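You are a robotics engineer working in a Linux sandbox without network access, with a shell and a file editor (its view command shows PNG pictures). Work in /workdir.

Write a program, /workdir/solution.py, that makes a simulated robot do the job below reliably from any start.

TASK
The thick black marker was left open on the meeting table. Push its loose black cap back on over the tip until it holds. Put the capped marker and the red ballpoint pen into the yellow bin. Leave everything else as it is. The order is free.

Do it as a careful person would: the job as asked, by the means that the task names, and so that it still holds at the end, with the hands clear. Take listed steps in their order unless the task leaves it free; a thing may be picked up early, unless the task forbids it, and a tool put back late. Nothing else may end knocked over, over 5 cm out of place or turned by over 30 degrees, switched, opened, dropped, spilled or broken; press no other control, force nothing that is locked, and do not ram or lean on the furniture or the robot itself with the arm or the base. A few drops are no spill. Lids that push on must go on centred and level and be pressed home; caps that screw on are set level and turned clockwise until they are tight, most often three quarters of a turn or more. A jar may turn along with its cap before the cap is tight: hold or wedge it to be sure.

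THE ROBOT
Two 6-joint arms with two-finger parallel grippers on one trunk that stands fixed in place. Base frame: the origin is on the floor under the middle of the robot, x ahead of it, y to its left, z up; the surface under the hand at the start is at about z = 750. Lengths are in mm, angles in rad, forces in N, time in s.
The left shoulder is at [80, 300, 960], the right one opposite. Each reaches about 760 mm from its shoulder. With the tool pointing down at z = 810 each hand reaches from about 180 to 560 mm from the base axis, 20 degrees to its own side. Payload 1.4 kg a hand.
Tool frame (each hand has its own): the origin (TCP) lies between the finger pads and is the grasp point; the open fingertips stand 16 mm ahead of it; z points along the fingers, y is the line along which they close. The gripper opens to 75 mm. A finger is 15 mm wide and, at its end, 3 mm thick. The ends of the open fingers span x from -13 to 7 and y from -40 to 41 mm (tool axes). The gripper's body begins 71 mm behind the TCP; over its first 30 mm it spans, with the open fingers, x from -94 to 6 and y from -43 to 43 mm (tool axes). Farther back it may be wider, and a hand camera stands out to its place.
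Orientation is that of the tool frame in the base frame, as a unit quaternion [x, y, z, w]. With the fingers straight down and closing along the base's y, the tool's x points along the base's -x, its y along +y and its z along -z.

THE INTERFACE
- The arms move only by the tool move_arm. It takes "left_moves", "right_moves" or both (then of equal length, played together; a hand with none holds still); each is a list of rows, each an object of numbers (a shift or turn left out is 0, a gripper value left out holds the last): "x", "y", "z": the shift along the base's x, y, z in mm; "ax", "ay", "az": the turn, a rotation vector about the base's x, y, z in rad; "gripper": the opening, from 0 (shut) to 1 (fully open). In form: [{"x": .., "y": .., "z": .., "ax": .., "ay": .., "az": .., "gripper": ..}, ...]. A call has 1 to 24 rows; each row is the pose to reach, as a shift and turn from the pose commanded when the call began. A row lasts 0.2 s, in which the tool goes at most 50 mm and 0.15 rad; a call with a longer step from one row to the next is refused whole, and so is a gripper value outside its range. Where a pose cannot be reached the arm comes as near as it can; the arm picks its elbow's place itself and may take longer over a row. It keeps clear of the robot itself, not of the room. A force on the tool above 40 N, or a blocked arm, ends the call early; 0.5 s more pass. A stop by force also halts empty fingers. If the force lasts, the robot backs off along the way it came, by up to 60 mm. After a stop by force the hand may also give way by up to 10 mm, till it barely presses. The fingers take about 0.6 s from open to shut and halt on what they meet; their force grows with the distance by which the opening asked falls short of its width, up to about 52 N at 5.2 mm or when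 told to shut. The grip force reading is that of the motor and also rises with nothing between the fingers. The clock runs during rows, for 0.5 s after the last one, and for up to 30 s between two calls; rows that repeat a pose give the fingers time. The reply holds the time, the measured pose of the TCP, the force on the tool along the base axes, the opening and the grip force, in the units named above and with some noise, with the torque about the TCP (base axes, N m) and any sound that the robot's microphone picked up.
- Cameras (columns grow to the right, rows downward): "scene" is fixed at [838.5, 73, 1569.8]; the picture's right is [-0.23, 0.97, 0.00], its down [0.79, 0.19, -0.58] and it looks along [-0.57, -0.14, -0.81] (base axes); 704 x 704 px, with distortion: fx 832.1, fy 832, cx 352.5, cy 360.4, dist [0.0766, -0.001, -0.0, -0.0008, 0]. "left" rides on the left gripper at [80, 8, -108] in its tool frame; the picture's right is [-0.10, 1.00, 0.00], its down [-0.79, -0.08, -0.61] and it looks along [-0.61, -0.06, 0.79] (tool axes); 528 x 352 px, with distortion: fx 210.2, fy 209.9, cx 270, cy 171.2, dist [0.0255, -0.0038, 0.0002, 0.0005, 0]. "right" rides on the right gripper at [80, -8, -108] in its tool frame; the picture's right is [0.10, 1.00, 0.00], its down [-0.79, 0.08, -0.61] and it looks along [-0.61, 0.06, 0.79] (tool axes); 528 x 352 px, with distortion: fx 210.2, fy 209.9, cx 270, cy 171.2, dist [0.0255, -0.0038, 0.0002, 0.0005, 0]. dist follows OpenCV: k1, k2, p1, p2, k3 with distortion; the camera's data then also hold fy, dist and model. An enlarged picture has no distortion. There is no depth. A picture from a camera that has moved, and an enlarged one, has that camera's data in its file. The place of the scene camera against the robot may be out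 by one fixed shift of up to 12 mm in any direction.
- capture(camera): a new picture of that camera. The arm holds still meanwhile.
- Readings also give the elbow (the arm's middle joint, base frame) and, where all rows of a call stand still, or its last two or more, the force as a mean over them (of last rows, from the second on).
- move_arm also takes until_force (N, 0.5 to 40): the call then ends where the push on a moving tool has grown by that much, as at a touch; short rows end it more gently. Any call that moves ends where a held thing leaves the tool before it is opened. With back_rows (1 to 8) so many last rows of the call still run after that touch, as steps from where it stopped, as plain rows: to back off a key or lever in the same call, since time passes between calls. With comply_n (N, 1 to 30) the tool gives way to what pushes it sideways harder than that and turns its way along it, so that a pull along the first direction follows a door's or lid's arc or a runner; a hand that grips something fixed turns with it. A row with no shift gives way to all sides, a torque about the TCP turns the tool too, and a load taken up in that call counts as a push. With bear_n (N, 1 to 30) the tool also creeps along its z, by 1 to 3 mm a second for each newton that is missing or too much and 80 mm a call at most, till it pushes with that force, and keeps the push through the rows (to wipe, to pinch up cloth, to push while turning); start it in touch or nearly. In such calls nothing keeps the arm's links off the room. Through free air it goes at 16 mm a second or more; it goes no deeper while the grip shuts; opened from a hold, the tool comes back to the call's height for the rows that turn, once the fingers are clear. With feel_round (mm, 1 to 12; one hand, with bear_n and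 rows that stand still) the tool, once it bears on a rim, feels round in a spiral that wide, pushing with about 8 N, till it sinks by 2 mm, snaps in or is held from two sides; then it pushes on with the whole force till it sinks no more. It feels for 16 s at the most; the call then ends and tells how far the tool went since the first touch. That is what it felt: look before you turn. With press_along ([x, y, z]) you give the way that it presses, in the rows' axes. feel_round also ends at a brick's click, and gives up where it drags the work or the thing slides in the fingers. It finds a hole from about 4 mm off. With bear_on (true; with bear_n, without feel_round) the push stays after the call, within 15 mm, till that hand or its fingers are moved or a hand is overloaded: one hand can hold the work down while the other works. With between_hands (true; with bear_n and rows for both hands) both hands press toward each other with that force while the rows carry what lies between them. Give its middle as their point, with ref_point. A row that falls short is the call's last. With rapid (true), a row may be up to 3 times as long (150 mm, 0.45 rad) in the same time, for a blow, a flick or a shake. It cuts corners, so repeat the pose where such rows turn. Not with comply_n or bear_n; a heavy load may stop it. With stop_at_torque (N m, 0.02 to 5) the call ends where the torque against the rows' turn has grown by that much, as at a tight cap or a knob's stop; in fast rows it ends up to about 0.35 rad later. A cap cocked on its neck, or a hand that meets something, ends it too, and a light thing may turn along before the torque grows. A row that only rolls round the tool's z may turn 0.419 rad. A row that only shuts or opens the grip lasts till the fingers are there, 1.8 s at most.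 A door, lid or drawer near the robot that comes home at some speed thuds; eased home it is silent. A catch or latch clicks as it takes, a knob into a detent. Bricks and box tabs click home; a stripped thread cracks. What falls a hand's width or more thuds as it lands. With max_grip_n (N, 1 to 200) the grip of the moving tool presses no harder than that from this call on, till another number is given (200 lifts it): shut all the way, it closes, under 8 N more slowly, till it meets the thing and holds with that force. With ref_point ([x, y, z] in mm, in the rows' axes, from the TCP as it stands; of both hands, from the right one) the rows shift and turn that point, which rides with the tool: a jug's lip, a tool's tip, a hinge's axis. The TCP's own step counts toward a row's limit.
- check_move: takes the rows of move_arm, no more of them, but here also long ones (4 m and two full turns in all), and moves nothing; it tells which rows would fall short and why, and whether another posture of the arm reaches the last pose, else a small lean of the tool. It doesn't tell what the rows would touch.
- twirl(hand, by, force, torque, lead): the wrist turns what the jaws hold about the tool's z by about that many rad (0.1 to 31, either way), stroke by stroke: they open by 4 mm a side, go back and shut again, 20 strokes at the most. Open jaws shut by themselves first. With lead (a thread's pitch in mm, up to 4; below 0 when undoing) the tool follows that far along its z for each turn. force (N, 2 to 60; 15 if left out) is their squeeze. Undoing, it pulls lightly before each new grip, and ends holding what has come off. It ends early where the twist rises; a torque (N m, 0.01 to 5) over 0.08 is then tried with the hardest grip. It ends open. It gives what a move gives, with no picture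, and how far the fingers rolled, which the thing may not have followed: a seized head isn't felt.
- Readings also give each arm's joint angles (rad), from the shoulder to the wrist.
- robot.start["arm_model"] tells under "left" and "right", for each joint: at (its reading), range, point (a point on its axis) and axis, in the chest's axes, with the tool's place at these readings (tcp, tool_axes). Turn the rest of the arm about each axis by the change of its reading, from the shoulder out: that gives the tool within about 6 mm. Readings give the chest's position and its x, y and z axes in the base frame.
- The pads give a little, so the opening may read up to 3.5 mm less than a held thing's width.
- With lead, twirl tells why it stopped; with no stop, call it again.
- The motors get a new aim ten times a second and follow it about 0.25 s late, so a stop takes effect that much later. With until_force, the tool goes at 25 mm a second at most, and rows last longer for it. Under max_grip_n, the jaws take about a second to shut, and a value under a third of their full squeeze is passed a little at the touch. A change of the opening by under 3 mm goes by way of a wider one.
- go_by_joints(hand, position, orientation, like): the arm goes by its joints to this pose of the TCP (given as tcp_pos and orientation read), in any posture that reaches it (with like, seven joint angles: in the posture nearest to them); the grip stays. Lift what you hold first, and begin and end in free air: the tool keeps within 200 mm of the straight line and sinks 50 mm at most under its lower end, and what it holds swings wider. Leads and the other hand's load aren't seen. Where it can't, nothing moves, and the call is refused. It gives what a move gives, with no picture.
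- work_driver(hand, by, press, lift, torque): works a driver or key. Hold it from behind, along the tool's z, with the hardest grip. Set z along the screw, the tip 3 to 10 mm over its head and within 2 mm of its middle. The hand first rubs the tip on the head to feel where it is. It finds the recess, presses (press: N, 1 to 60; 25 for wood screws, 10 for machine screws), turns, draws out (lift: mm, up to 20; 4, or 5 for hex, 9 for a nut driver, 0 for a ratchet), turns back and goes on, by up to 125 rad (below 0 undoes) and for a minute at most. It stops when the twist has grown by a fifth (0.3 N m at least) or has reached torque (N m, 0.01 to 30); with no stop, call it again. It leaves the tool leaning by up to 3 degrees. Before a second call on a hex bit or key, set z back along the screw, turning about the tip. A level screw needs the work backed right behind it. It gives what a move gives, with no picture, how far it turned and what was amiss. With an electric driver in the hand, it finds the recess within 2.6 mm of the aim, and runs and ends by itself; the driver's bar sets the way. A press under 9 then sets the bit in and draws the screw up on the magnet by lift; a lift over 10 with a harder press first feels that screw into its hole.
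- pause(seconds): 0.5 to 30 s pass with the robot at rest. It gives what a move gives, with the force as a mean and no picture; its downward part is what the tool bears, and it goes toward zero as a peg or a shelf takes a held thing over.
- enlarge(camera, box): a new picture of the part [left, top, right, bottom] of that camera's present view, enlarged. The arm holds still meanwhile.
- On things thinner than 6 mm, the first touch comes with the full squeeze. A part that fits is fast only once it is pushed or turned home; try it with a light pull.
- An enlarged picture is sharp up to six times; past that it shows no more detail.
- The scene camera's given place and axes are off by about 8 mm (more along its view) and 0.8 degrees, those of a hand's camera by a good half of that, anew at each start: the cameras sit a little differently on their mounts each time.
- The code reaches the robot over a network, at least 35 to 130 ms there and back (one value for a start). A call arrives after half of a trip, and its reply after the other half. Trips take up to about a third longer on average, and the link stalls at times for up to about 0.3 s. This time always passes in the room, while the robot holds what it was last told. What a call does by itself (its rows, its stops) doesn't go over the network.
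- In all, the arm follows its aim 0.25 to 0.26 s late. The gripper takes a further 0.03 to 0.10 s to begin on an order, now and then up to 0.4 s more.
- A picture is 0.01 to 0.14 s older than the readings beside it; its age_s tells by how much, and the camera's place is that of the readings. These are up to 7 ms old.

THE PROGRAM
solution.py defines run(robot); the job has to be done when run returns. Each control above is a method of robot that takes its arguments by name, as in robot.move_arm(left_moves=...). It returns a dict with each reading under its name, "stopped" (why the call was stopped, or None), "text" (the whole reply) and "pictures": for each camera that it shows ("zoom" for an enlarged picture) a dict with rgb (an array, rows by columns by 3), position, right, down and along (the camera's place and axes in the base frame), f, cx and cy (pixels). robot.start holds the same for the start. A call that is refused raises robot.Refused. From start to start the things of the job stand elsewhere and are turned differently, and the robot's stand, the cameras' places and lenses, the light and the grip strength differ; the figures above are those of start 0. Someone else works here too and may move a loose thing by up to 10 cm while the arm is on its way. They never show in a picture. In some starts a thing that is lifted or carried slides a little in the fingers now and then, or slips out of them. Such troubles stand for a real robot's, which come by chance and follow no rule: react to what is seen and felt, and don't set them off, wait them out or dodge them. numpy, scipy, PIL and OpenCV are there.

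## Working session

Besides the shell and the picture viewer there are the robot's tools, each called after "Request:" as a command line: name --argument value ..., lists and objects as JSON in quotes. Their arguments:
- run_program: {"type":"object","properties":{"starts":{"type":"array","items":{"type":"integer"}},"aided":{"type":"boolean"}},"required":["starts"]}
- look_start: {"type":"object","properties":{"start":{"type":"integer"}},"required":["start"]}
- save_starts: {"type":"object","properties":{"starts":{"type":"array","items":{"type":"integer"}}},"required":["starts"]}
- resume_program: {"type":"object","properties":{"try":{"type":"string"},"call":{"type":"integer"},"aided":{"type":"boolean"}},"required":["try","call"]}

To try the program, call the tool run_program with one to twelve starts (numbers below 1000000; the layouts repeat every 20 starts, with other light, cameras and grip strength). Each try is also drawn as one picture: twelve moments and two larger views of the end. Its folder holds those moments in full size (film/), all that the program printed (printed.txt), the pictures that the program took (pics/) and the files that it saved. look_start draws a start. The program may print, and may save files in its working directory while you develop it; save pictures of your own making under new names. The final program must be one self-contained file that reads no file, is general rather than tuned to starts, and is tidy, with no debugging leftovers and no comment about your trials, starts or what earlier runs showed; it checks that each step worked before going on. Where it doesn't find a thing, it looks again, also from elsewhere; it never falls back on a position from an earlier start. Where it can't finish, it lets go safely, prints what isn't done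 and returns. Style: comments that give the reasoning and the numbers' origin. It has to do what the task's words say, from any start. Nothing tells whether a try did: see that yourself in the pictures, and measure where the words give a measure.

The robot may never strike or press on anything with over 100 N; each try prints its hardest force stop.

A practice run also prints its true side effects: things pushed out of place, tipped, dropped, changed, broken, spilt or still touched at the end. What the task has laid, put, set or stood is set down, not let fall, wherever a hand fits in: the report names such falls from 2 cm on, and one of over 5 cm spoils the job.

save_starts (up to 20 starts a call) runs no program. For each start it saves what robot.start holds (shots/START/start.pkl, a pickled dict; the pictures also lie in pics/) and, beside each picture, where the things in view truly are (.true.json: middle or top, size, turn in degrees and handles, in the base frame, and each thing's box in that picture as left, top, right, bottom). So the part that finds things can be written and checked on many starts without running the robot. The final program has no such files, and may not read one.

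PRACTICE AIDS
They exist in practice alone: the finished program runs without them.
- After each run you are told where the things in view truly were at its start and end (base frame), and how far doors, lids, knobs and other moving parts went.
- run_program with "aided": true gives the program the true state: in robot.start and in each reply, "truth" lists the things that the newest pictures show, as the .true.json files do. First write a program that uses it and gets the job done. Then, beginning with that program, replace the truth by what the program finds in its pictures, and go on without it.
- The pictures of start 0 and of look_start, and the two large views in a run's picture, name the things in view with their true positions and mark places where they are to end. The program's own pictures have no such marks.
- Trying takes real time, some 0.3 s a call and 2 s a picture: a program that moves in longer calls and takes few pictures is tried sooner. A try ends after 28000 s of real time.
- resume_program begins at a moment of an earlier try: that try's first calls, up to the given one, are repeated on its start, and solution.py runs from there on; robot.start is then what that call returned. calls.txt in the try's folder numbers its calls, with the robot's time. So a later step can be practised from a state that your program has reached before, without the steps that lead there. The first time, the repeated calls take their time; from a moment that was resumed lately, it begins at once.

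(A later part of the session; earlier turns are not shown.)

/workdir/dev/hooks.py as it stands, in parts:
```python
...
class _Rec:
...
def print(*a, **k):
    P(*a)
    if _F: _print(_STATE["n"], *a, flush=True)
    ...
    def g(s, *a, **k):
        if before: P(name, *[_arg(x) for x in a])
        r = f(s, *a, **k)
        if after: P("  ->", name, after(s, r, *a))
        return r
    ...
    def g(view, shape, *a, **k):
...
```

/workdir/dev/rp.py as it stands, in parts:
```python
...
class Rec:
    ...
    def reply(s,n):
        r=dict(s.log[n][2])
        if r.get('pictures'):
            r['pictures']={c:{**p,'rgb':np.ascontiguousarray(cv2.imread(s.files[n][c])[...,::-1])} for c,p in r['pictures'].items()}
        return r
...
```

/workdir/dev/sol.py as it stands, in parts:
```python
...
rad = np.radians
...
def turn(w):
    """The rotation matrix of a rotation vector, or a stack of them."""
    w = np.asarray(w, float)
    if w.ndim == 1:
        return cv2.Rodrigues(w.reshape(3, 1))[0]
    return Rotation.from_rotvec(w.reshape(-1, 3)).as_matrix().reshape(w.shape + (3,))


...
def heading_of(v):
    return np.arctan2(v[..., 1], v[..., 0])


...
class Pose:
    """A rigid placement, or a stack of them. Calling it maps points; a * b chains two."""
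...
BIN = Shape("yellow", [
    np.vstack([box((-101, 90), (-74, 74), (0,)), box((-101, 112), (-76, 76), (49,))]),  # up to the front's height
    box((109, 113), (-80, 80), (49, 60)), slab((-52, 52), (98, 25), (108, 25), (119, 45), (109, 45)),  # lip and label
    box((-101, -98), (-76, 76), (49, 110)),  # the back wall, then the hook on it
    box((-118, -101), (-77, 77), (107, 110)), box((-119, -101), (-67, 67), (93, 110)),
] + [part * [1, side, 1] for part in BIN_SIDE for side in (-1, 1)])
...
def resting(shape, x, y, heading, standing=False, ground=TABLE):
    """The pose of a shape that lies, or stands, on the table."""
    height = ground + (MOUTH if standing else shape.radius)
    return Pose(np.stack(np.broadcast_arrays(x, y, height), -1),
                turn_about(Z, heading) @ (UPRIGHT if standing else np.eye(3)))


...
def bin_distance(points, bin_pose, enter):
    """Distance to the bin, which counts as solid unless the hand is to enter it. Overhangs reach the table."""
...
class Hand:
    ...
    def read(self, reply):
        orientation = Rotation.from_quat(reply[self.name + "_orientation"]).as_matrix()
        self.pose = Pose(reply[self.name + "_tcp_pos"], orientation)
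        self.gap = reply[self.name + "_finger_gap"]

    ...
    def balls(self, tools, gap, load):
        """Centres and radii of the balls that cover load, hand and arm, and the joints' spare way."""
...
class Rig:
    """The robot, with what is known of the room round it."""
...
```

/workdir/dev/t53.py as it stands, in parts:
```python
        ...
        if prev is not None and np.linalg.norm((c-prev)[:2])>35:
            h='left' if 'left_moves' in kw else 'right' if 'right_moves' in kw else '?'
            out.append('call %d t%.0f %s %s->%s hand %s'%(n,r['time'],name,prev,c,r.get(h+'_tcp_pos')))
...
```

Request:
run_program --starts '[17,19,10,37,39,2,57,59,30,0]' --aided true

```text
start 17: the program ran to its end; ended at 183 s after 102 calls; force stops 0; side effects: none; picture: runs/033_start17/film.png
truly, at the start (base frame, mm): permanent marker middle [319.0, 202.0, 758.0], turned -97.0 degrees; parts bin middle [509.0, 26.0, 805.0], turned -174.0 degrees; ballpoint pen middle [374.0, -137.0, 755.0], turned -70.0 degrees; pencil middle [460.0, 269.0, 754.0], turned -85.0 degrees; red pen button middle [308.0, -162.0, 755.0], slid to -0.0 (shut 0.0, open 5.0); marker cap middle [301.0, 0.0, 771.0], turned -90.0 degrees; usb charger middle [704.0, 55.0, 685.0], turned -90.0 degrees; cable box lid middle [706.0, 0.0, 748.0], turned to -0.0 degrees (shut 0.0, open 105.0)
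truly, at the end (base frame, mm): permanent marker middle [319.0, 202.0, 758.0], turned -97.0 degrees; parts bin middle [551.0, 13.0, 805.0], turned -170.0 degrees; ballpoint pen middle [374.0, -137.0, 755.0], turned -70.0 degrees; pencil middle [460.0, 269.0, 754.0], turned -85.0 degrees; red pen button middle [308.0, -162.0, 755.0], slid to -0.0 (shut 0.0, open 5.0); marker cap middle [301.0, 0.0, 771.0], turned -90.0 degrees; cable box lid middle [706.0, 0.0, 748.0], turned to -0.0 degrees (shut 0.0, open 105.0)
truly, parts that move: red pen button slides from 0 (shut) to 5 (open) mm: -0 at the start, -0 to -0 on the way, -0 at the end; cable box lid turns from 0 (shut) to 105 (open) degrees: -0 at the start, -0 to -0 on the way, -0 at the end
27 ASKED [33. 11.  0.] GOT [31.  1.  0.  0.]
52 ASKED [-33. -11.   0.] GOT [-13.  -6.   0.   0.]
78 ASKED [-11.  33.   0.] GOT [-4. 16.  0. -1.]
102 ASKED [ 11. -33.   0.] GOT [ 28. -24.   0.   5.]

start 19: the program ran to its end; ended at 196 s after 110 calls; force stops 0; side effects: none; picture: runs/033_start19/film.png
truly, at the start (base frame, mm): permanent marker middle [319.0, 202.0, 758.0], turned -97.0 degrees; parts bin middle [492.0, 53.0, 805.0], turned -86.0 degrees; ballpoint pen middle [374.0, -137.0, 755.0], turned -70.0 degrees; pencil middle [460.0, 269.0, 754.0], turned -85.0 degrees; red pen button middle [308.0, -162.0, 755.0], slid to -0.0 (shut 0.0, open 5.0); marker cap middle [301.0, 0.0, 771.0], turned -90.0 degrees; cable box lid middle [706.0, 0.0, 748.0], turned to -0.0 degrees (shut 0.0, open 105.0)
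truly, at the end (base frame, mm): permanent marker middle [319.0, 202.0, 758.0], turned -97.0 degrees; parts bin middle [521.0, 85.0, 805.0], turned -82.0 degrees; ballpoint pen middle [374.0, -137.0, 755.0], turned -70.0 degrees; pencil middle [460.0, 269.0, 754.0], turned -85.0 degrees; red pen button middle [308.0, -162.0, 755.0], slid to -0.0 (shut 0.0, open 5.0); marker cap middle [301.0, 0.0, 771.0], turned -90.0 degrees; usb charger middle [704.0, 55.0, 685.0], turned -90.0 degrees
truly, parts that move: red pen button slides from 0 (shut) to 5 (open) mm: -0 at the start, -0 to -0 on the way, -0 at the end; cable box lid turns from 0 (shut) to 105 (open) degrees: -0 at the start, -0 to -0 on the way, -0 at the end
33 ASKED [ -8. -34.   0.] GOT [ -4. -13.   0.  -1.]
57 ASKED [ 8. 34.  0.] GOT [17. 32.  0.  1.]
83 ASKED [34. -8.  0.] GOT [30. 10.  0.  4.]
110 ASKED [-34.   8.   0.] GOT [-14.   3.   0.   0.]

start 10: the program ran to its end; ended at 185 s after 99 calls; force stops 0; side effects: none; picture: runs/033_start10/film.png
truly, at the start (base frame, mm): permanent marker middle [369.0, 202.0, 758.0], turned -97.0 degrees; parts bin middle [557.0, -6.0, 805.0], turned -4.0 degrees; ballpoint pen middle [424.0, -137.0, 755.0], turned -70.0 degrees; pencil middle [510.0, 269.0, 754.0], turned -85.0 degrees; red pen button middle [358.0, -162.0, 755.0], slid to -0.0 (shut 0.0, open 5.0); marker cap middle [351.0, 0.0, 771.0], turned -90.0 degrees
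truly, at the end (base frame, mm): permanent marker middle [369.0, 202.0, 758.0], turned -97.0 degrees; parts bin middle [570.0, 14.0, 805.0], turned -5.0 degrees; ballpoint pen middle [424.0, -137.0, 755.0], turned -70.0 degrees; pencil middle [510.0, 269.0, 754.0], turned -85.0 degrees; red pen button middle [358.0, -162.0, 755.0], slid to -0.0 (shut 0.0, open 5.0); marker cap middle [351.0, 0.0, 771.0], turned -90.0 degrees
truly, parts that move: red pen button slides from 0 (shut) to 5 (open) mm: -0 at the start, -0 to -0 on the way, -0 at the end; cable box lid turns from 0 (shut) to 105 (open) degrees: -0 at the start, -0 to -0 on the way, -0 at the end
33 ASKED [-34.  -9.   0.] GOT [-16.  -6.   0.   0.]
55 ASKED [34.  9.  0.] GOT [32. 15.  0. -1.]
60 Setback: the bin is no longer where it was.
70 ASKED [  9. -34.   0.] GOT [0. 0. 0. 0.]
99 ASKED [-9. 34.  0.] GOT [-3. 11.  0.  0.]

start 37: the program ran to its end; ended at 189 s after 105 calls; force stops 0; side effects: none; picture: runs/033_start37/film.png
truly, at the start (base frame, mm): permanent marker middle [319.0, 202.0, 758.0], turned -97.0 degrees; parts bin middle [509.0, 26.0, 805.0], turned -174.0 degrees; ballpoint pen middle [374.0, -137.0, 755.0], turned -70.0 degrees; pencil middle [460.0, 269.0, 754.0], turned -85.0 degrees; red pen button middle [308.0, -162.0, 755.0], slid to -0.0 (shut 0.0, open 5.0); marker cap middle [301.0, 0.0, 771.0], turned -90.0 degrees; cable box lid middle [706.0, 0.0, 748.0], turned to -0.0 degrees (shut 0.0, open 105.0)
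truly, at the end (base frame, mm): permanent marker middle [319.0, 202.0, 758.0], turned -97.0 degrees; parts bin middle [552.0, 33.0, 805.0], turned -173.0 degrees; ballpoint pen middle [374.0, -137.0, 755.0], turned -70.0 degrees; pencil middle [460.0, 269.0, 754.0], turned -85.0 degrees; red pen button middle [308.0, -162.0, 755.0], slid to -0.0 (shut 0.0, open 5.0); marker cap middle [301.0, 0.0, 771.0], turned -90.0 degrees
truly, parts that move: red pen button slides from 0 (shut) to 5 (open) mm: -0 at the start, -0 to -0 on the way, -0 at the end; cable box lid turns from 0 (shut) to 105 (open) degrees: -0 at the start, -0 to -0 on the way, -0 at the end
27 ASKED [ 28. -21.   0.] GOT [25. -8.  0.  1.]
53 ASKED [-28.  21.   0.] GOT [-13.  10.   0.  -2.]
80 ASKED [21. 28.  0.] GOT [35. 23.  0. -1.]
105 ASKED [-21. -28.   0.] GOT [ -4. -18.   0.   3.]

start 39: the program ran to its end; ended at 197 s after 105 calls; force stops 0; side effects: yellow bin was pushed out of place; picture: runs/033_start39/film.png
truly, at the start (base frame, mm): permanent marker middle [319.0, 202.0, 758.0], turned -97.0 degrees; parts bin middle [492.0, 53.0, 805.0], turned -86.0 degrees; ballpoint pen middle [374.0, -137.0, 755.0], turned -70.0 degrees; pencil middle [460.0, 269.0, 754.0], turned -85.0 degrees; red pen button middle [308.0, -162.0, 755.0], slid to -0.0 (shut 0.0, open 5.0); marker cap middle [301.0, 0.0, 771.0], turned -90.0 degrees; cable box lid middle [706.0, 0.0, 748.0], turned to -0.0 degrees (shut 0.0, open 105.0)
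truly, at the end (base frame, mm): permanent marker middle [319.0, 202.0, 758.0], turned -97.0 degrees; parts bin middle [515.0, 99.0, 805.0], turned -83.0 degrees; ballpoint pen middle [374.0, -137.0, 755.0], turned -70.0 degrees; pencil middle [460.0, 283.0, 754.0], turned -97.0 degrees; red pen button middle [308.0, -162.0, 755.0], slid to -0.0 (shut 0.0, open 5.0); marker cap middle [301.0, 0.0, 771.0], turned -90.0 degrees; usb charger middle [704.0, 55.0, 685.0], turned -90.0 degrees; cable box lid middle [706.0, 0.0, 748.0], turned to -0.0 degrees (shut 0.0, open 105.0)
truly, parts that move: red pen button slides from 0 (shut) to 5 (open) mm: -0 at the start, -0 to -0 on the way, -0 at the end; cable box lid turns from 0 (shut) to 105 (open) degrees: -0 at the start, -0 to -0 on the way, -0 at the end
32 ASKED [-33.  11.   0.] GOT [-14.  17.   0.  -1.]
56 ASKED [ 33. -11.   0.] GOT [19.  7.  0.  3.]
81 ASKED [-11. -33.   0.] GOT [ -3. -13.   0.  -1.]
105 ASKED [11. 33.  0.] GOT [21. 35.  0.  2.]

start 2: the program ran to its end; ended at 142 s after 85 calls; force stops 0; side effects: none; picture: runs/033_start2/film.png
truly, at the start (base frame, mm): permanent marker middle [319.0, 102.0, 758.0], turned -97.0 degrees; parts bin middle [567.0, -110.0, 805.0], turned 88.0 degrees; ballpoint pen middle [374.0, -237.0, 755.0], turned -70.0 degrees; red pen button middle [308.0, -262.0, 755.0], slid to -0.0 (shut 0.0, open 5.0); pencil middle [460.0, 169.0, 754.0], turned -85.0 degrees; marker cap middle [301.0, -100.0, 771.0], turned -90.0 degrees; ballpoint pen middle [570.0, 595.0, 755.0], turned 169.0 degrees; cable box lid middle [706.0, -100.0, 748.0], turned to -0.0 degrees (shut 0.0, open 105.0); ballpoint pen middle [657.0, 618.0, 755.0],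 turned 26.0 degrees; clear pen button middle [584.0, 665.0, 755.0], slid to -0.0 (shut 0.0, open 5.0)
truly, at the end (base frame, mm): permanent marker middle [319.0, 102.0, 758.0], turned -97.0 degrees; parts bin middle [564.0, -112.0, 805.0], turned 89.0 degrees; ballpoint pen middle [374.0, -237.0, 755.0], turned -70.0 degrees; red pen button middle [308.0, -262.0, 755.0], slid to -0.0 (shut 0.0, open 5.0); pencil middle [460.0, 169.0, 754.0], turned -85.0 degrees; marker cap middle [301.0, -100.0, 771.0], turned -90.0 degrees; ballpoint pen middle [570.0, 595.0, 755.0], turned 169.0 degrees; cable box lid middle [706.0, -100.0, 748.0], turned to -0.0 degrees (shut 0.0, open 105.0); ballpoint pen middle [657.0, 618.0, 755.0], turned 26.0 degrees; clear pen button middle [584.0, 665.0, 755.0], slid to -0.0 (shut 0.0, open 5.0)
truly, parts that move: red pen button slides from 0 (shut) to 5 (open) mm: -0 at the start, -0 to -0 on the way, -0 at the end; cable box lid turns from 0 (shut) to 105 (open) degrees: -0 at the start, -0 to -0 on the way, -0 at the end; clear pen button slides from 0 (shut) to 5 (open) mm: -0 at the start, -0 to -0 on the way, -0 at the end
34 ASKED [ 13. -33.   0.] GOT [ 12. -15.   0.   1.]
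57 ASKED [-13.  33.   0.] GOT [ 0. 18.  0.  1.]
58 Setback: no hand can draw the bin aside.
59 ASKED [33. 13.  0.] GOT [0. 0. 0. 0.]
85 ASKED [-33. -13.   0.] GOT [-15.  -5.   0.  -1.]

start 57: the program ran to its end; ended at 195 s after 108 calls; force stops 0; side effects: none; picture: runs/033_start57/film.png
truly, at the start (base frame, mm): permanent marker middle [319.0, 202.0, 758.0], turned -97.0 degrees; parts bin middle [509.0, 26.0, 805.0], turned -174.0 degrees; ballpoint pen middle [374.0, -137.0, 755.0], turned -70.0 degrees; pencil middle [460.0, 269.0, 754.0], turned -85.0 degrees; red pen button middle [308.0, -162.0, 755.0], slid to -0.0 (shut 0.0, open 5.0); marker cap middle [301.0, 0.0, 771.0], turned -90.0 degrees; cable box lid middle [706.0, 0.0, 748.0], turned to -0.0 degrees (shut 0.0, open 105.0)
truly, at the end (base frame, mm): permanent marker middle [319.0, 202.0, 758.0], turned -97.0 degrees; parts bin middle [558.0, 33.0, 805.0], turned -172.0 degrees; ballpoint pen middle [374.0, -137.0, 755.0], turned -70.0 degrees; pencil middle [460.0, 269.0, 754.0], turned -85.0 degrees; red pen button middle [308.0, -162.0, 755.0], slid to -0.0 (shut 0.0, open 5.0); marker cap middle [301.0, 0.0, 771.0], turned -90.0 degrees; cable box lid middle [706.0, 0.0, 748.0], turned to -0.0 degrees (shut 0.0, open 105.0)
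truly, parts that move: red pen button slides from 0 (shut) to 5 (open) mm: -0 at the start, -0 to -0 on the way, -0 at the end; cable box lid turns from 0 (shut) to 105 (open) degrees: -0 at the start, -0 to -0 on the way, -0 at the end
31 ASKED [34. -8.  0.] GOT [38.  2.  0.  1.]
55 ASKED [-34.   8.   0.] GOT [-16.   8.   0.  -1.]
81 ASKED [ 8. 34.  0.] GOT [20. 17.  0. -1.]
108 ASKED [ -8. -34.   0.] GOT [  7. -20.   0.   3.]

start 59: the program ran to its end; ended at 200 s after 105 calls; force stops 0; side effects: none; picture: runs/033_start59/film.png
truly, at the start (base frame, mm): permanent marker middle [319.0, 202.0, 758.0], turned -97.0 degrees; parts bin middle [492.0, 53.0, 805.0], turned -86.0 degrees; ballpoint pen middle [374.0, -137.0, 755.0], turned -70.0 degrees; pencil middle [460.0, 269.0, 754.0], turned -85.0 degrees; red pen button middle [308.0, -162.0, 755.0], slid to -0.0 (shut 0.0, open 5.0); marker cap middle [301.0, 0.0, 771.0], turned -90.0 degrees; cable box lid middle [706.0, 0.0, 748.0], turned to -0.0 degrees (shut 0.0, open 105.0)
truly, at the end (base frame, mm): permanent marker middle [319.0, 202.0, 758.0], turned -97.0 degrees; parts bin middle [504.0, 84.0, 805.0], turned -87.0 degrees; ballpoint pen middle [374.0, -137.0, 755.0], turned -70.0 degrees; pencil middle [460.0, 272.0, 754.0], turned -120.0 degrees; red pen button middle [308.0, -162.0, 755.0], slid to -0.0 (shut 0.0, open 5.0); marker cap middle [301.0, 0.0, 771.0], turned -90.0 degrees; usb charger middle [704.0, 55.0, 685.0], turned -90.0 degrees; cable box lid middle [706.0, 0.0, 748.0], turned to -0.0 degrees (shut 0.0, open 105.0)
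truly, parts that move: red pen button slides from 0 (shut) to 5 (open) mm: -0 at the start, -0 to -0 on the way, -0 at the end; cable box lid turns from 0 (shut) to 105 (open) degrees: -0 at the start, -0 to -0 on the way, -0 at the end
30 ASKED [-16.  31.   0.] GOT [-3. 28.  0.  0.]
57 ASKED [ 16. -31.   0.] GOT [  6. -10.   0.   0.]
79 ASKED [-31. -16.   0.] GOT [-19. -11.   0.  -4.]
105 ASKED [31. 16.  0.] GOT [28. 24.  0.  3.]

start 30: the program ran to its end; ended at 148 s after 74 calls; force stops 0; side effects: none; picture: runs/033_start30/film.png
truly, at the start (base frame, mm): permanent marker middle [369.0, 202.0, 758.0], turned -97.0 degrees; parts bin middle [557.0, -6.0, 805.0], turned -4.0 degrees; ballpoint pen middle [424.0, -137.0, 755.0], turned -70.0 degrees; pencil middle [510.0, 269.0, 754.0], turned -85.0 degrees; red pen button middle [358.0, -162.0, 755.0], slid to -0.0 (shut 0.0, open 5.0); marker cap middle [351.0, 0.0, 771.0], turned -90.0 degrees
truly, at the end (base frame, mm): permanent marker middle [369.0, 202.0, 758.0], turned -97.0 degrees; parts bin middle [568.0, -2.0, 805.0], turned -4.0 degrees; ballpoint pen middle [424.0, -137.0, 755.0], turned -70.0 degrees; pencil middle [510.0, 269.0, 754.0], turned -85.0 degrees; red pen button middle [358.0, -162.0, 755.0], slid to -0.0 (shut 0.0, open 5.0); marker cap middle [351.0, 0.0, 771.0], turned -90.0 degrees
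truly, parts that move: red pen button slides from 0 (shut) to 5 (open) mm: -0 at the start, -0 to -0 on the way, -0 at the end; cable box lid turns from 0 (shut) to 105 (open) degrees: -0 at the start, -0 to -0 on the way, -0 at the end
31 ASKED [-12. -33.   0.] GOT [ -7. -19.   0.   2.]
58 ASKED [12. 33.  0.] GOT [18. 23.  0. -2.]
62 Setback: the bin is no longer where it was.
72 ASKED [ 33. -12.   0.] GOT [0. 0. 0. 0.]
73 Setback: no hand can draw the bin aside.
74 ASKED [-33.  12.   0.] GOT [0. 0. 0. 0.]

start 0: the program ran to its end; ended at 203 s after 112 calls; force stops 0; side effects: none; picture: runs/033_start0/film.png
truly, at the start (base frame, mm): permanent marker middle [369.0, 152.0, 758.0], turned -97.0 degrees; parts bin middle [564.0, 4.0, 805.0], turned -98.0 degrees; ballpoint pen middle [424.0, -187.0, 755.0], turned -70.0 degrees; red pen button middle [358.0, -212.0, 755.0], slid to -0.0 (shut 0.0, open 5.0); pencil middle [510.0, 219.0, 754.0], turned -85.0 degrees; marker cap middle [351.0, -50.0, 771.0], turned -90.0 degrees; ballpoint pen middle [620.0, 645.0, 755.0], turned 169.0 degrees
truly, at the end (base frame, mm): permanent marker middle [369.0, 152.0, 758.0], turned -97.0 degrees; parts bin middle [594.0, 31.0, 805.0], turned -93.0 degrees; ballpoint pen middle [424.0, -187.0, 755.0], turned -70.0 degrees; red pen button middle [358.0, -212.0, 755.0], slid to -0.0 (shut 0.0, open 5.0); pencil middle [509.0, 224.0, 754.0], turned -83.0 degrees; marker cap middle [351.0, -50.0, 771.0], turned -90.0 degrees
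truly, parts that move: red pen button slides from 0 (shut) to 5 (open) mm: -0 at the start, -0 to -0 on the way, -0 at the end; cable box lid turns from 0 (shut) to 105 (open) degrees: -0 at the start, -0 to -0 on the way, -0 at the end
34 ASKED [-33. -10.   0.] GOT [-11.  -5.   0.  -1.]
61 ASKED [33. 10.  0.] GOT [31. 19.  0.  5.]
86 ASKED [ 10. -33.   0.] GOT [  6. -14.   0.   1.]
112 ASKED [-10.  33.   0.] GOT [ 4. 27.  0.  0.]
```

```bash
cd /workdir/dev && cat > t54.py <<'EOF'
from dv import *
from rp import Rec
rec=Rec('032_start2')
class R: pass
r=R(); r.start=rec.reply(0); g=Rig(r); g.bin=resting(BIN,567,-110,rad(88))
h=g.hands[1]; h.read(rec.log[4][2]); p0=h.pose
print('start',p0.p, np.degrees(heading_of(p0.axis)), np.degrees(np.arccos(-p0.R[2,2])))
for w in rec.log[5][1]['right_moves']:
    T=Pose(p0.p+[w['x'],w['y'],w['z']],turn([w['ax'],w['ay'],w['az']])@p0.R)
    c,rr,sp=h.balls(T,75,None); print(T.p.round(),'%.0f'%(bin_distance(c,g.bin,False)-rr).min(),end=' | ')
print(); print(rec.log[5][2]['text'][:900])
EOF
python t54.py; python rp.py 033_start10 60 w=528 cols=1 >/dev/null 2>&1; cp ../pics/a.png /tmp/a1.png; python rp.py 033_start30 62 w=528 cols=1 > /dev/null 2>&1; python -c "
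import cv2,numpy as np
cv2.imwrite('../pics/a.png',np.hstack([cv2.imread('/tmp/a1.png'),cv2.imread('../pics/a.png')]))"; awk '$1>=55 && $1<=60' ../runs/033_start10/log.txt | cut -c1-200;  awk '$1>=58 && $1<=62' ../runs/033_start30/log.txt | cut -c1-200
```

```text
 55  104.6 ASKED [34.  9.  0.] GOT [32. 15.  0. -1.]
 56  104.6 draw_bin_from cap
 58  115.8   -> travel right [396.4 -299.0 883.9] hd-179 lean0 off 1.2
 59  119.1   -> travel left [470.4 11.4 905.2] hd172 lean36 off 3.5
 60  119.1         fit_on_table yellow (0, 0) 0.53/0.83 [562.9 -14.9 755.2] hd172 el0 v [-14.  -17.4   6.7  -0.5  -2.2  -4. ]
 60  119.1         fit_on_table yellow (0, 0) 0.53/0.83 [563.2 -14.5 755.4] hd172 el0 v [ 0.3  0.5  0.2 -0.2 -2.5 -3.8]
 60  119.1         fit_on_table yellow (0, 0) 0.55/0.87 [570.5 -25.2 748.1] hd172 el0 v [ -6.5 -27.7  -0.3  -1.3  -3.1  -2. ]
 60  119.1         fit_on_table yellow (0, 0) 0.55/0.87 [571.2 -24.1 746.6] hd171 el0 v [ 0.7  1.2 -1.6 -0.6 -4.  -2. ]
 60  119.1   -> measure_bin False [577.0 2.5 748.5] hd173 el0 tilt [-0.  -5.9  0. ] TRUE [573.0, 3.0, 805.0] yaw -5.0 tilt 0
 60  119.1 Setback: the bin is no longer where it was.
 60  119.1 recover
 58  122.2 ASKED [12. 33.  0.] GOT [18. 23.  0. -2.]
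 59  122.2 draw_bin_from cap
 60  126.3   -> travel right [457.9 -14.3 903.7] hd169 lean30 off 4.0
 61  126.3         fit_on_table yellow (0, 0) 0.58/1.00 [566.8 -31.1 746.9] hd175 el0 v [-1.2  0.  -0.1  0.1  0.  -0.1]
 62  126.3         fit_on_table yellow (0, 0) 0.56/0.81 [561.6 -1.1 749.6] hd173 el0 v [-6.4 30.   2.7  3.4  2.9  0.3]
 62  126.3         fit_on_table yellow (0, 0) 0.56/0.81 [561.7 -1.2 749.8] hd173 el0 v [ 0.1 -0.1  0.2  0.   3.   0.4]
 62  126.3         fit_on_table yellow (0, 0) 0.55/0.81 [561.4 -0.2 750.0] hd173 el0 v [-6.6 30.9  3.1  3.3  2.4  0.3]
 62  126.3         fit_on_table yellow (0, 0) 0.55/0.81 [561.6 -1.0 749.8] hd173 el0 v [ 0.2 -0.8 -0.2  0.2  2.9  0.4]
 62  126.3   -> measure_bin False [568.0 -31.1 746.9] hd170 el0 tilt [ 2.2 -0.6  0. ] TRUE [568.0, -2.0, 805.0] yaw -4.0 tilt 0
 62  126.3 Setback: the bin is no longer where it was.
 62  126.3 recoverTraceback (most recent call last):
  File "/workdir/dev/t54.py", line 6, in <module>
    h=g.hands[1]; h.read(rec.log[4][2]); p0=h.pose
                  ~~~~~~^^^^^^^^^^^^^^^
  File "/workdir/dev/sol.py", line 823, in read
    orientation = Rotation.from_quat(reply[self.name + "_orientation"]).as_matrix()
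                                     ~~~~~^^^^^^^^^^^^^^^^^^^^^^^^^^^^
KeyError: 'right_orientation'
```

View /workdir/pics/a.png

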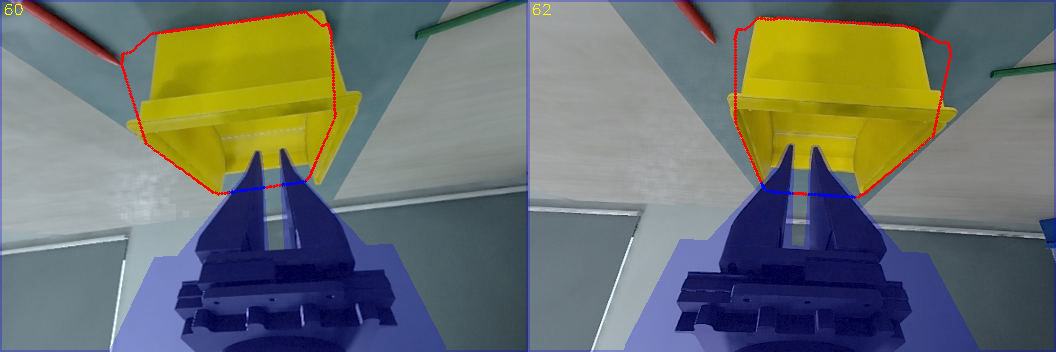

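```bash
cd /workdir/dev && sed -i 's/h.read(rec.log\[4\]/h.read(rec.log[3]/' t54.py && python t54.py; awk '$1>=48 && $1<=55' ../runs/033_start10/log.txt | cut -c1-200;  awk '$1>=50 && $1<=58' ../runs/033_start30/log.txt | cut -c1-200; grep -h "> find_bin" ../runs/*/log.txt | awk '{hd=$8; sub("hd","",hd); for(i=1;i<=NF;i++) if($i=="yaw"){y=$(i+1); d=(hd-y+540)%360-180; if (d<0) d=-d; n++; if (d>30) {w++; print}}} END{print n,w}'
```

```text
start [ 538.2 -259.4  941.4] 75.17796062577905 41.77307880355448
[ 526. -254.  938.] 60 | [ 518. -251.  937.] 57 | [ 510. -250.  932.] 53 | [ 502. -249.  928.] 51 | [ 494. -248.  924.] 51 | [ 485. -248.  919.] 52 | [ 477. -249.  915.] 48 | [ 469. -250.  911.] 44 | [ 461. -252.  907.] 41 | [ 453. -255.  904.] 37 | [ 445. -258.  901.] 34 | [ 441. -261.  899.] 33 | [ 436. -263.  897.] 33 | [ 431. -266.  895.] 35 | [ 427. -269.  894.] 38 | [ 422. -272.  892.] 42 | [ 418. -276.  891.] 47 | [ 414. -279.  890.] 52 | [ 410. -283.  889.] 58 | [ 406. -287.  889.] 64 | [ 403. -291.  888.] 68 | [ 400. -295.  888.] 72 | [ 396. -299.  888.] 76 | 
time: 13.4
left_tcp_pos: [397.4, 303.5, 885.6]
left_orientation: [-0.001, 1.0, 0.004, 0.002]
left_contact_force: [0.3, 0.2, -0.7]
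left_moment: [-0.07, -0.02, 0.0]
left_finger_gap: 75.0
left_gripper_force: 0.0
left_joint angles: [-0.007, 0.464, 0.0, 1.627, 1.045, 1.578, -0.005]
left_elbow: [201.1, 299.7, 1198.2]
right_tcp_pos: [399.8, -300.4, 884.1]
right_orientation: [0.035, 0.999, 0.007, -0.008]
right_contact_force: [4.8, -1.1, 0.7]
right_moment: [0.04, 0.03, -0.04]
right_finger_gap: 75.0
right_gripper_force: 0.0
right_joint angles: [-0.016, 0.49, 0.0, 1.599, 1.066, 1.555, 0.054]
right_elbow: [206.8, -301.8, 1194.7]
right joints allow a turn about the tool's z of: [2.094, -2.094]
chest position: [-0.2, -0.1, 960.2]
chest axes: [[1.0, 0.0, 0.0], [0.0, 1.0, 0.0], [0.0, 0.0, 1.0]]
 49   88.8    !! move_arm None ["right hand out of reach, approached as far as the arm can: row 7 (row 7: the arm can't take that pose from this posture; short by 9.0 mm and 0.0 rad)"]
 49   88.8   -> lift_off [526.9 -41.1 894.2] hd-96 lean18
 49   88.8 find_bin
 50   94.3   -> travel right [398.7 -299.3 882.7] hd-179 lean1 off 2.1
 51   94.3         fit_on_table yellow (0, 0) 0.89/0.95 [573.1 -1.3 751.7] hd-4 el0 v [ 7.9  1.1  1.7 -1.  -0.1  0.6]
 51   94.3         fit_on_table yellow (0, 0) 0.08/0.97 [563.5 0.8 750.2] hd103 el0 v [-1.6 -8.7  0.2 -3.1 -0.1  0. ]
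 51   94.3         fit_on_table yellow (0, 0) 0.57/0.91 [567.8 -3.0 752.9] hd175 el0 v [ 9.7 -0.6  2.9  1.4  0.1  0.2]
 51   94.3         fit_on_table yellow (0, 0) 0.13/1.00 [580.3 -13.8 749.9] hd-102 el0 v [13.2 -2.4 -0.1  4.   0.  -0.1]
 51   94.3 overlook [573.  -1. 812.] 190.0
 53  104.6   -> travel right [371.9 50.7 1013.1] hd-14 lean41 off 2.3
 54  104.6         fit_on_table yellow (0, 0) 0.84/0.84 [570.6 -4.0 750.9] hd-6 el0 v [-2.5 -2.7 -0.8 -2.2  3.2  2. ]
 54  104.6         fit_on_table yellow (0, 0) 0.82/0.86 [571.7 -3.6 751.3] hd-6 el0 v [ 1.1  0.4  0.4 -0.1  3.1  2.3]
 54  104.6         fit_on_table yellow (0, 0) 0.81/0.88 [572.5 0.7 749.5] hd-6 el0 v [-0.6  2.  -2.2 -2.2  1.6  2.4]
 54  104.6         fit_on_table yellow (0, 0) 0.81/0.88 [572.5 0.1 749.6] hd-6 el0 v [-0.  -0.6  0.  -0.   1.8  2.4]
 54  104.6         fit_on_table yellow (0, 0) 0.87/0.68 [573.1 -4.9 750.0] hd173 el0 v [ 0.1 -3.6 -1.7 -2.2  3.4  1.5]
 54  104.6         fit_on_table yellow (0, 0) 0.87/0.68 [573.6 -4.9 750.0] hd173 el0 v [ 0.5  0.   0.1 -0.   3.4  1.7]
 54  104.6         fit_on_table yellow (0, 0) 0.88/0.69 [576.9 2.6 748.8] hd173 el0 v [ 3.8  3.9 -2.9 -2.2  0.8  2.5]
 54  104.6         fit_on_table yellow (0, 0) 0.88/0.68 [577.0 2.5 748.5] hd173 el0 v [ 0.1 -0.2 -0.3 -0.   0.9  2.5]
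 54  104.6   -> measure_bin True [577.0 2.5 748.5] hd173 el0 tilt [0.9 2.5 0. ] TRUE [573.0, 3.0, 805.0] yaw -5.0 tilt 0
 54  104.6         fit_on_table yellow (0, 0) 0.57/0.91 [569.4 -3.3 751.9] hd175 el0 v [-7.6 -5.8  3.5  2.2  0.1  0.4]
 54  104.6         fit_on_table yellow (0, 0) 0.57/0.91 [569.5 -3.3 752.3] hd175 el0 v [ 0.1 -0.   0.4  0.   0.1  0.4]
 54  104.6   -> find_bin [577.0 2.5 748.5] hd173 el0 TRUE [573.0, 3.0, 805.0] yaw -5.0 tilt 0
 54  104.6   -> draw_bin_from [577.0 2.5 748.5] hd173 el0 TRUE [573.0, 3.0, 805.0] yaw -5.0 tilt 0
 54  104.6 recover
 55  104.6 ASKED [34.  9.  0.] GOT [32. 15.  0. -1.]
 50   99.4         fit_on_table yellow (0, 0) 0.91/1.00 [563.8 -7.9 748.8] hd-4 el0 v [ 1.4  2.2 -1.2 -1.1 -0.1  0. ]
 50   99.4         fit_on_table yellow (0, 0) 0.18/1.00 [580.5 -13.3 750.4] hd71 el0 v [  6.2 -13.2   0.4  -2.7  -0.1  -0.1]
 50   99.4         fit_on_table yellow (0, 0) 0.55/1.00 [567.6 -8.5 748.9] hd175 el0 v [ 5.2  1.6 -1.1 -1.  -0.1  0. ]
 50   99.4         fit_on_table yellow (0, 0) 0.14/1.00 [562.8 -20.0 750.9] hd-70 el0 v [-8.5 -9.9  0.9  3.1  0.1  0.2]
 50   99.4 overlook [564.  -8. 809.] 190.0
 52  109.7   -> travel left [362.1 -62.0 1010.4] hd15 lean42 off 0.5
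 53  109.7         fit_on_table yellow (0, 0) 0.84/0.79 [559.8 -33.4 749.0] hd-6 el0 v [ -4.  -25.5   0.2  -2.6  -0.6   0.4]
 53  109.7         fit_on_table yellow (0, 0) 0.85/0.78 [559.9 -33.1 749.2] hd-6 el0 v [ 0.1  0.3  0.3 -0.  -0.7  0.4]
 53  109.7         fit_on_table yellow (0, 0) 0.84/0.66 [565.7 -35.4 747.9] hd173 el0 v [  1.9 -27.6  -0.9  -2.6  -0.1   0.3]
 53  109.7         fit_on_table yellow (0, 0) 0.85/0.67 [568.0 -31.1 746.9] hd170 el0 v [ 2.4  4.3 -1.  -2.7 -0.5  1.1]
 53  109.7   -> measure_bin True [568.0 -31.1 746.9] hd170 el0 tilt [-0.5  1.1  0. ] TRUE [568.0, -2.0, 805.0] yaw -4.0 tilt 0
 53  109.7         fit_on_table yellow (0, 0) 0.66/1.00 [537.9 -8.1 747.4] hd175 el0 v [-30.1  23.    0.5   5.3   0.1   0.1]
 53  109.7         fit_on_table yellow (0, 0) 0.66/1.00 [538.6 -8.4 747.4] hd175 el0 v [ 0.7 -0.2 -0.  -0.   0.1  0.2]
 55  120.6   -> travel left [397.3 302.6 885.7] hd-179 lean0 off 1.4
 56  120.6         fit_on_table yellow (0, 0) 0.66/1.00 [536.8 -6.7 748.7] hd175 el0 v [ 0.5  0.  -0.1  0.  -0.   0. ]
 56  120.6   -> find_bin [568.0 -31.1 746.9] hd170 el0 TRUE [568.0, -2.0, 805.0] yaw -4.0 tilt 0
 56  120.6   -> draw_bin_from [568.0 -31.1 746.9] hd170 el0 TRUE [568.0, -2.0, 805.0] yaw -4.0 tilt 0
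 56  120.6 recover
 57  122.2   -> grip right 29.9
 58  122.2 ASKED [12. 33.  0.] GOT [18. 23.  0. -2.]
 18   36.4   -> find_bin [492.5 4.1 743.4] hd5 el0 TRUE [470.0, -2.0, 805.0] yaw -173.0 tilt 0
 54  104.6   -> find_bin [577.0 2.5 748.5] hd173 el0 TRUE [573.0, 3.0, 805.0] yaw -5.0 tilt 0
 56  120.6   -> find_bin [568.0 -31.1 746.9] hd170 el0 TRUE [568.0, -2.0, 805.0] yaw -4.0 tilt 0
205 3
```

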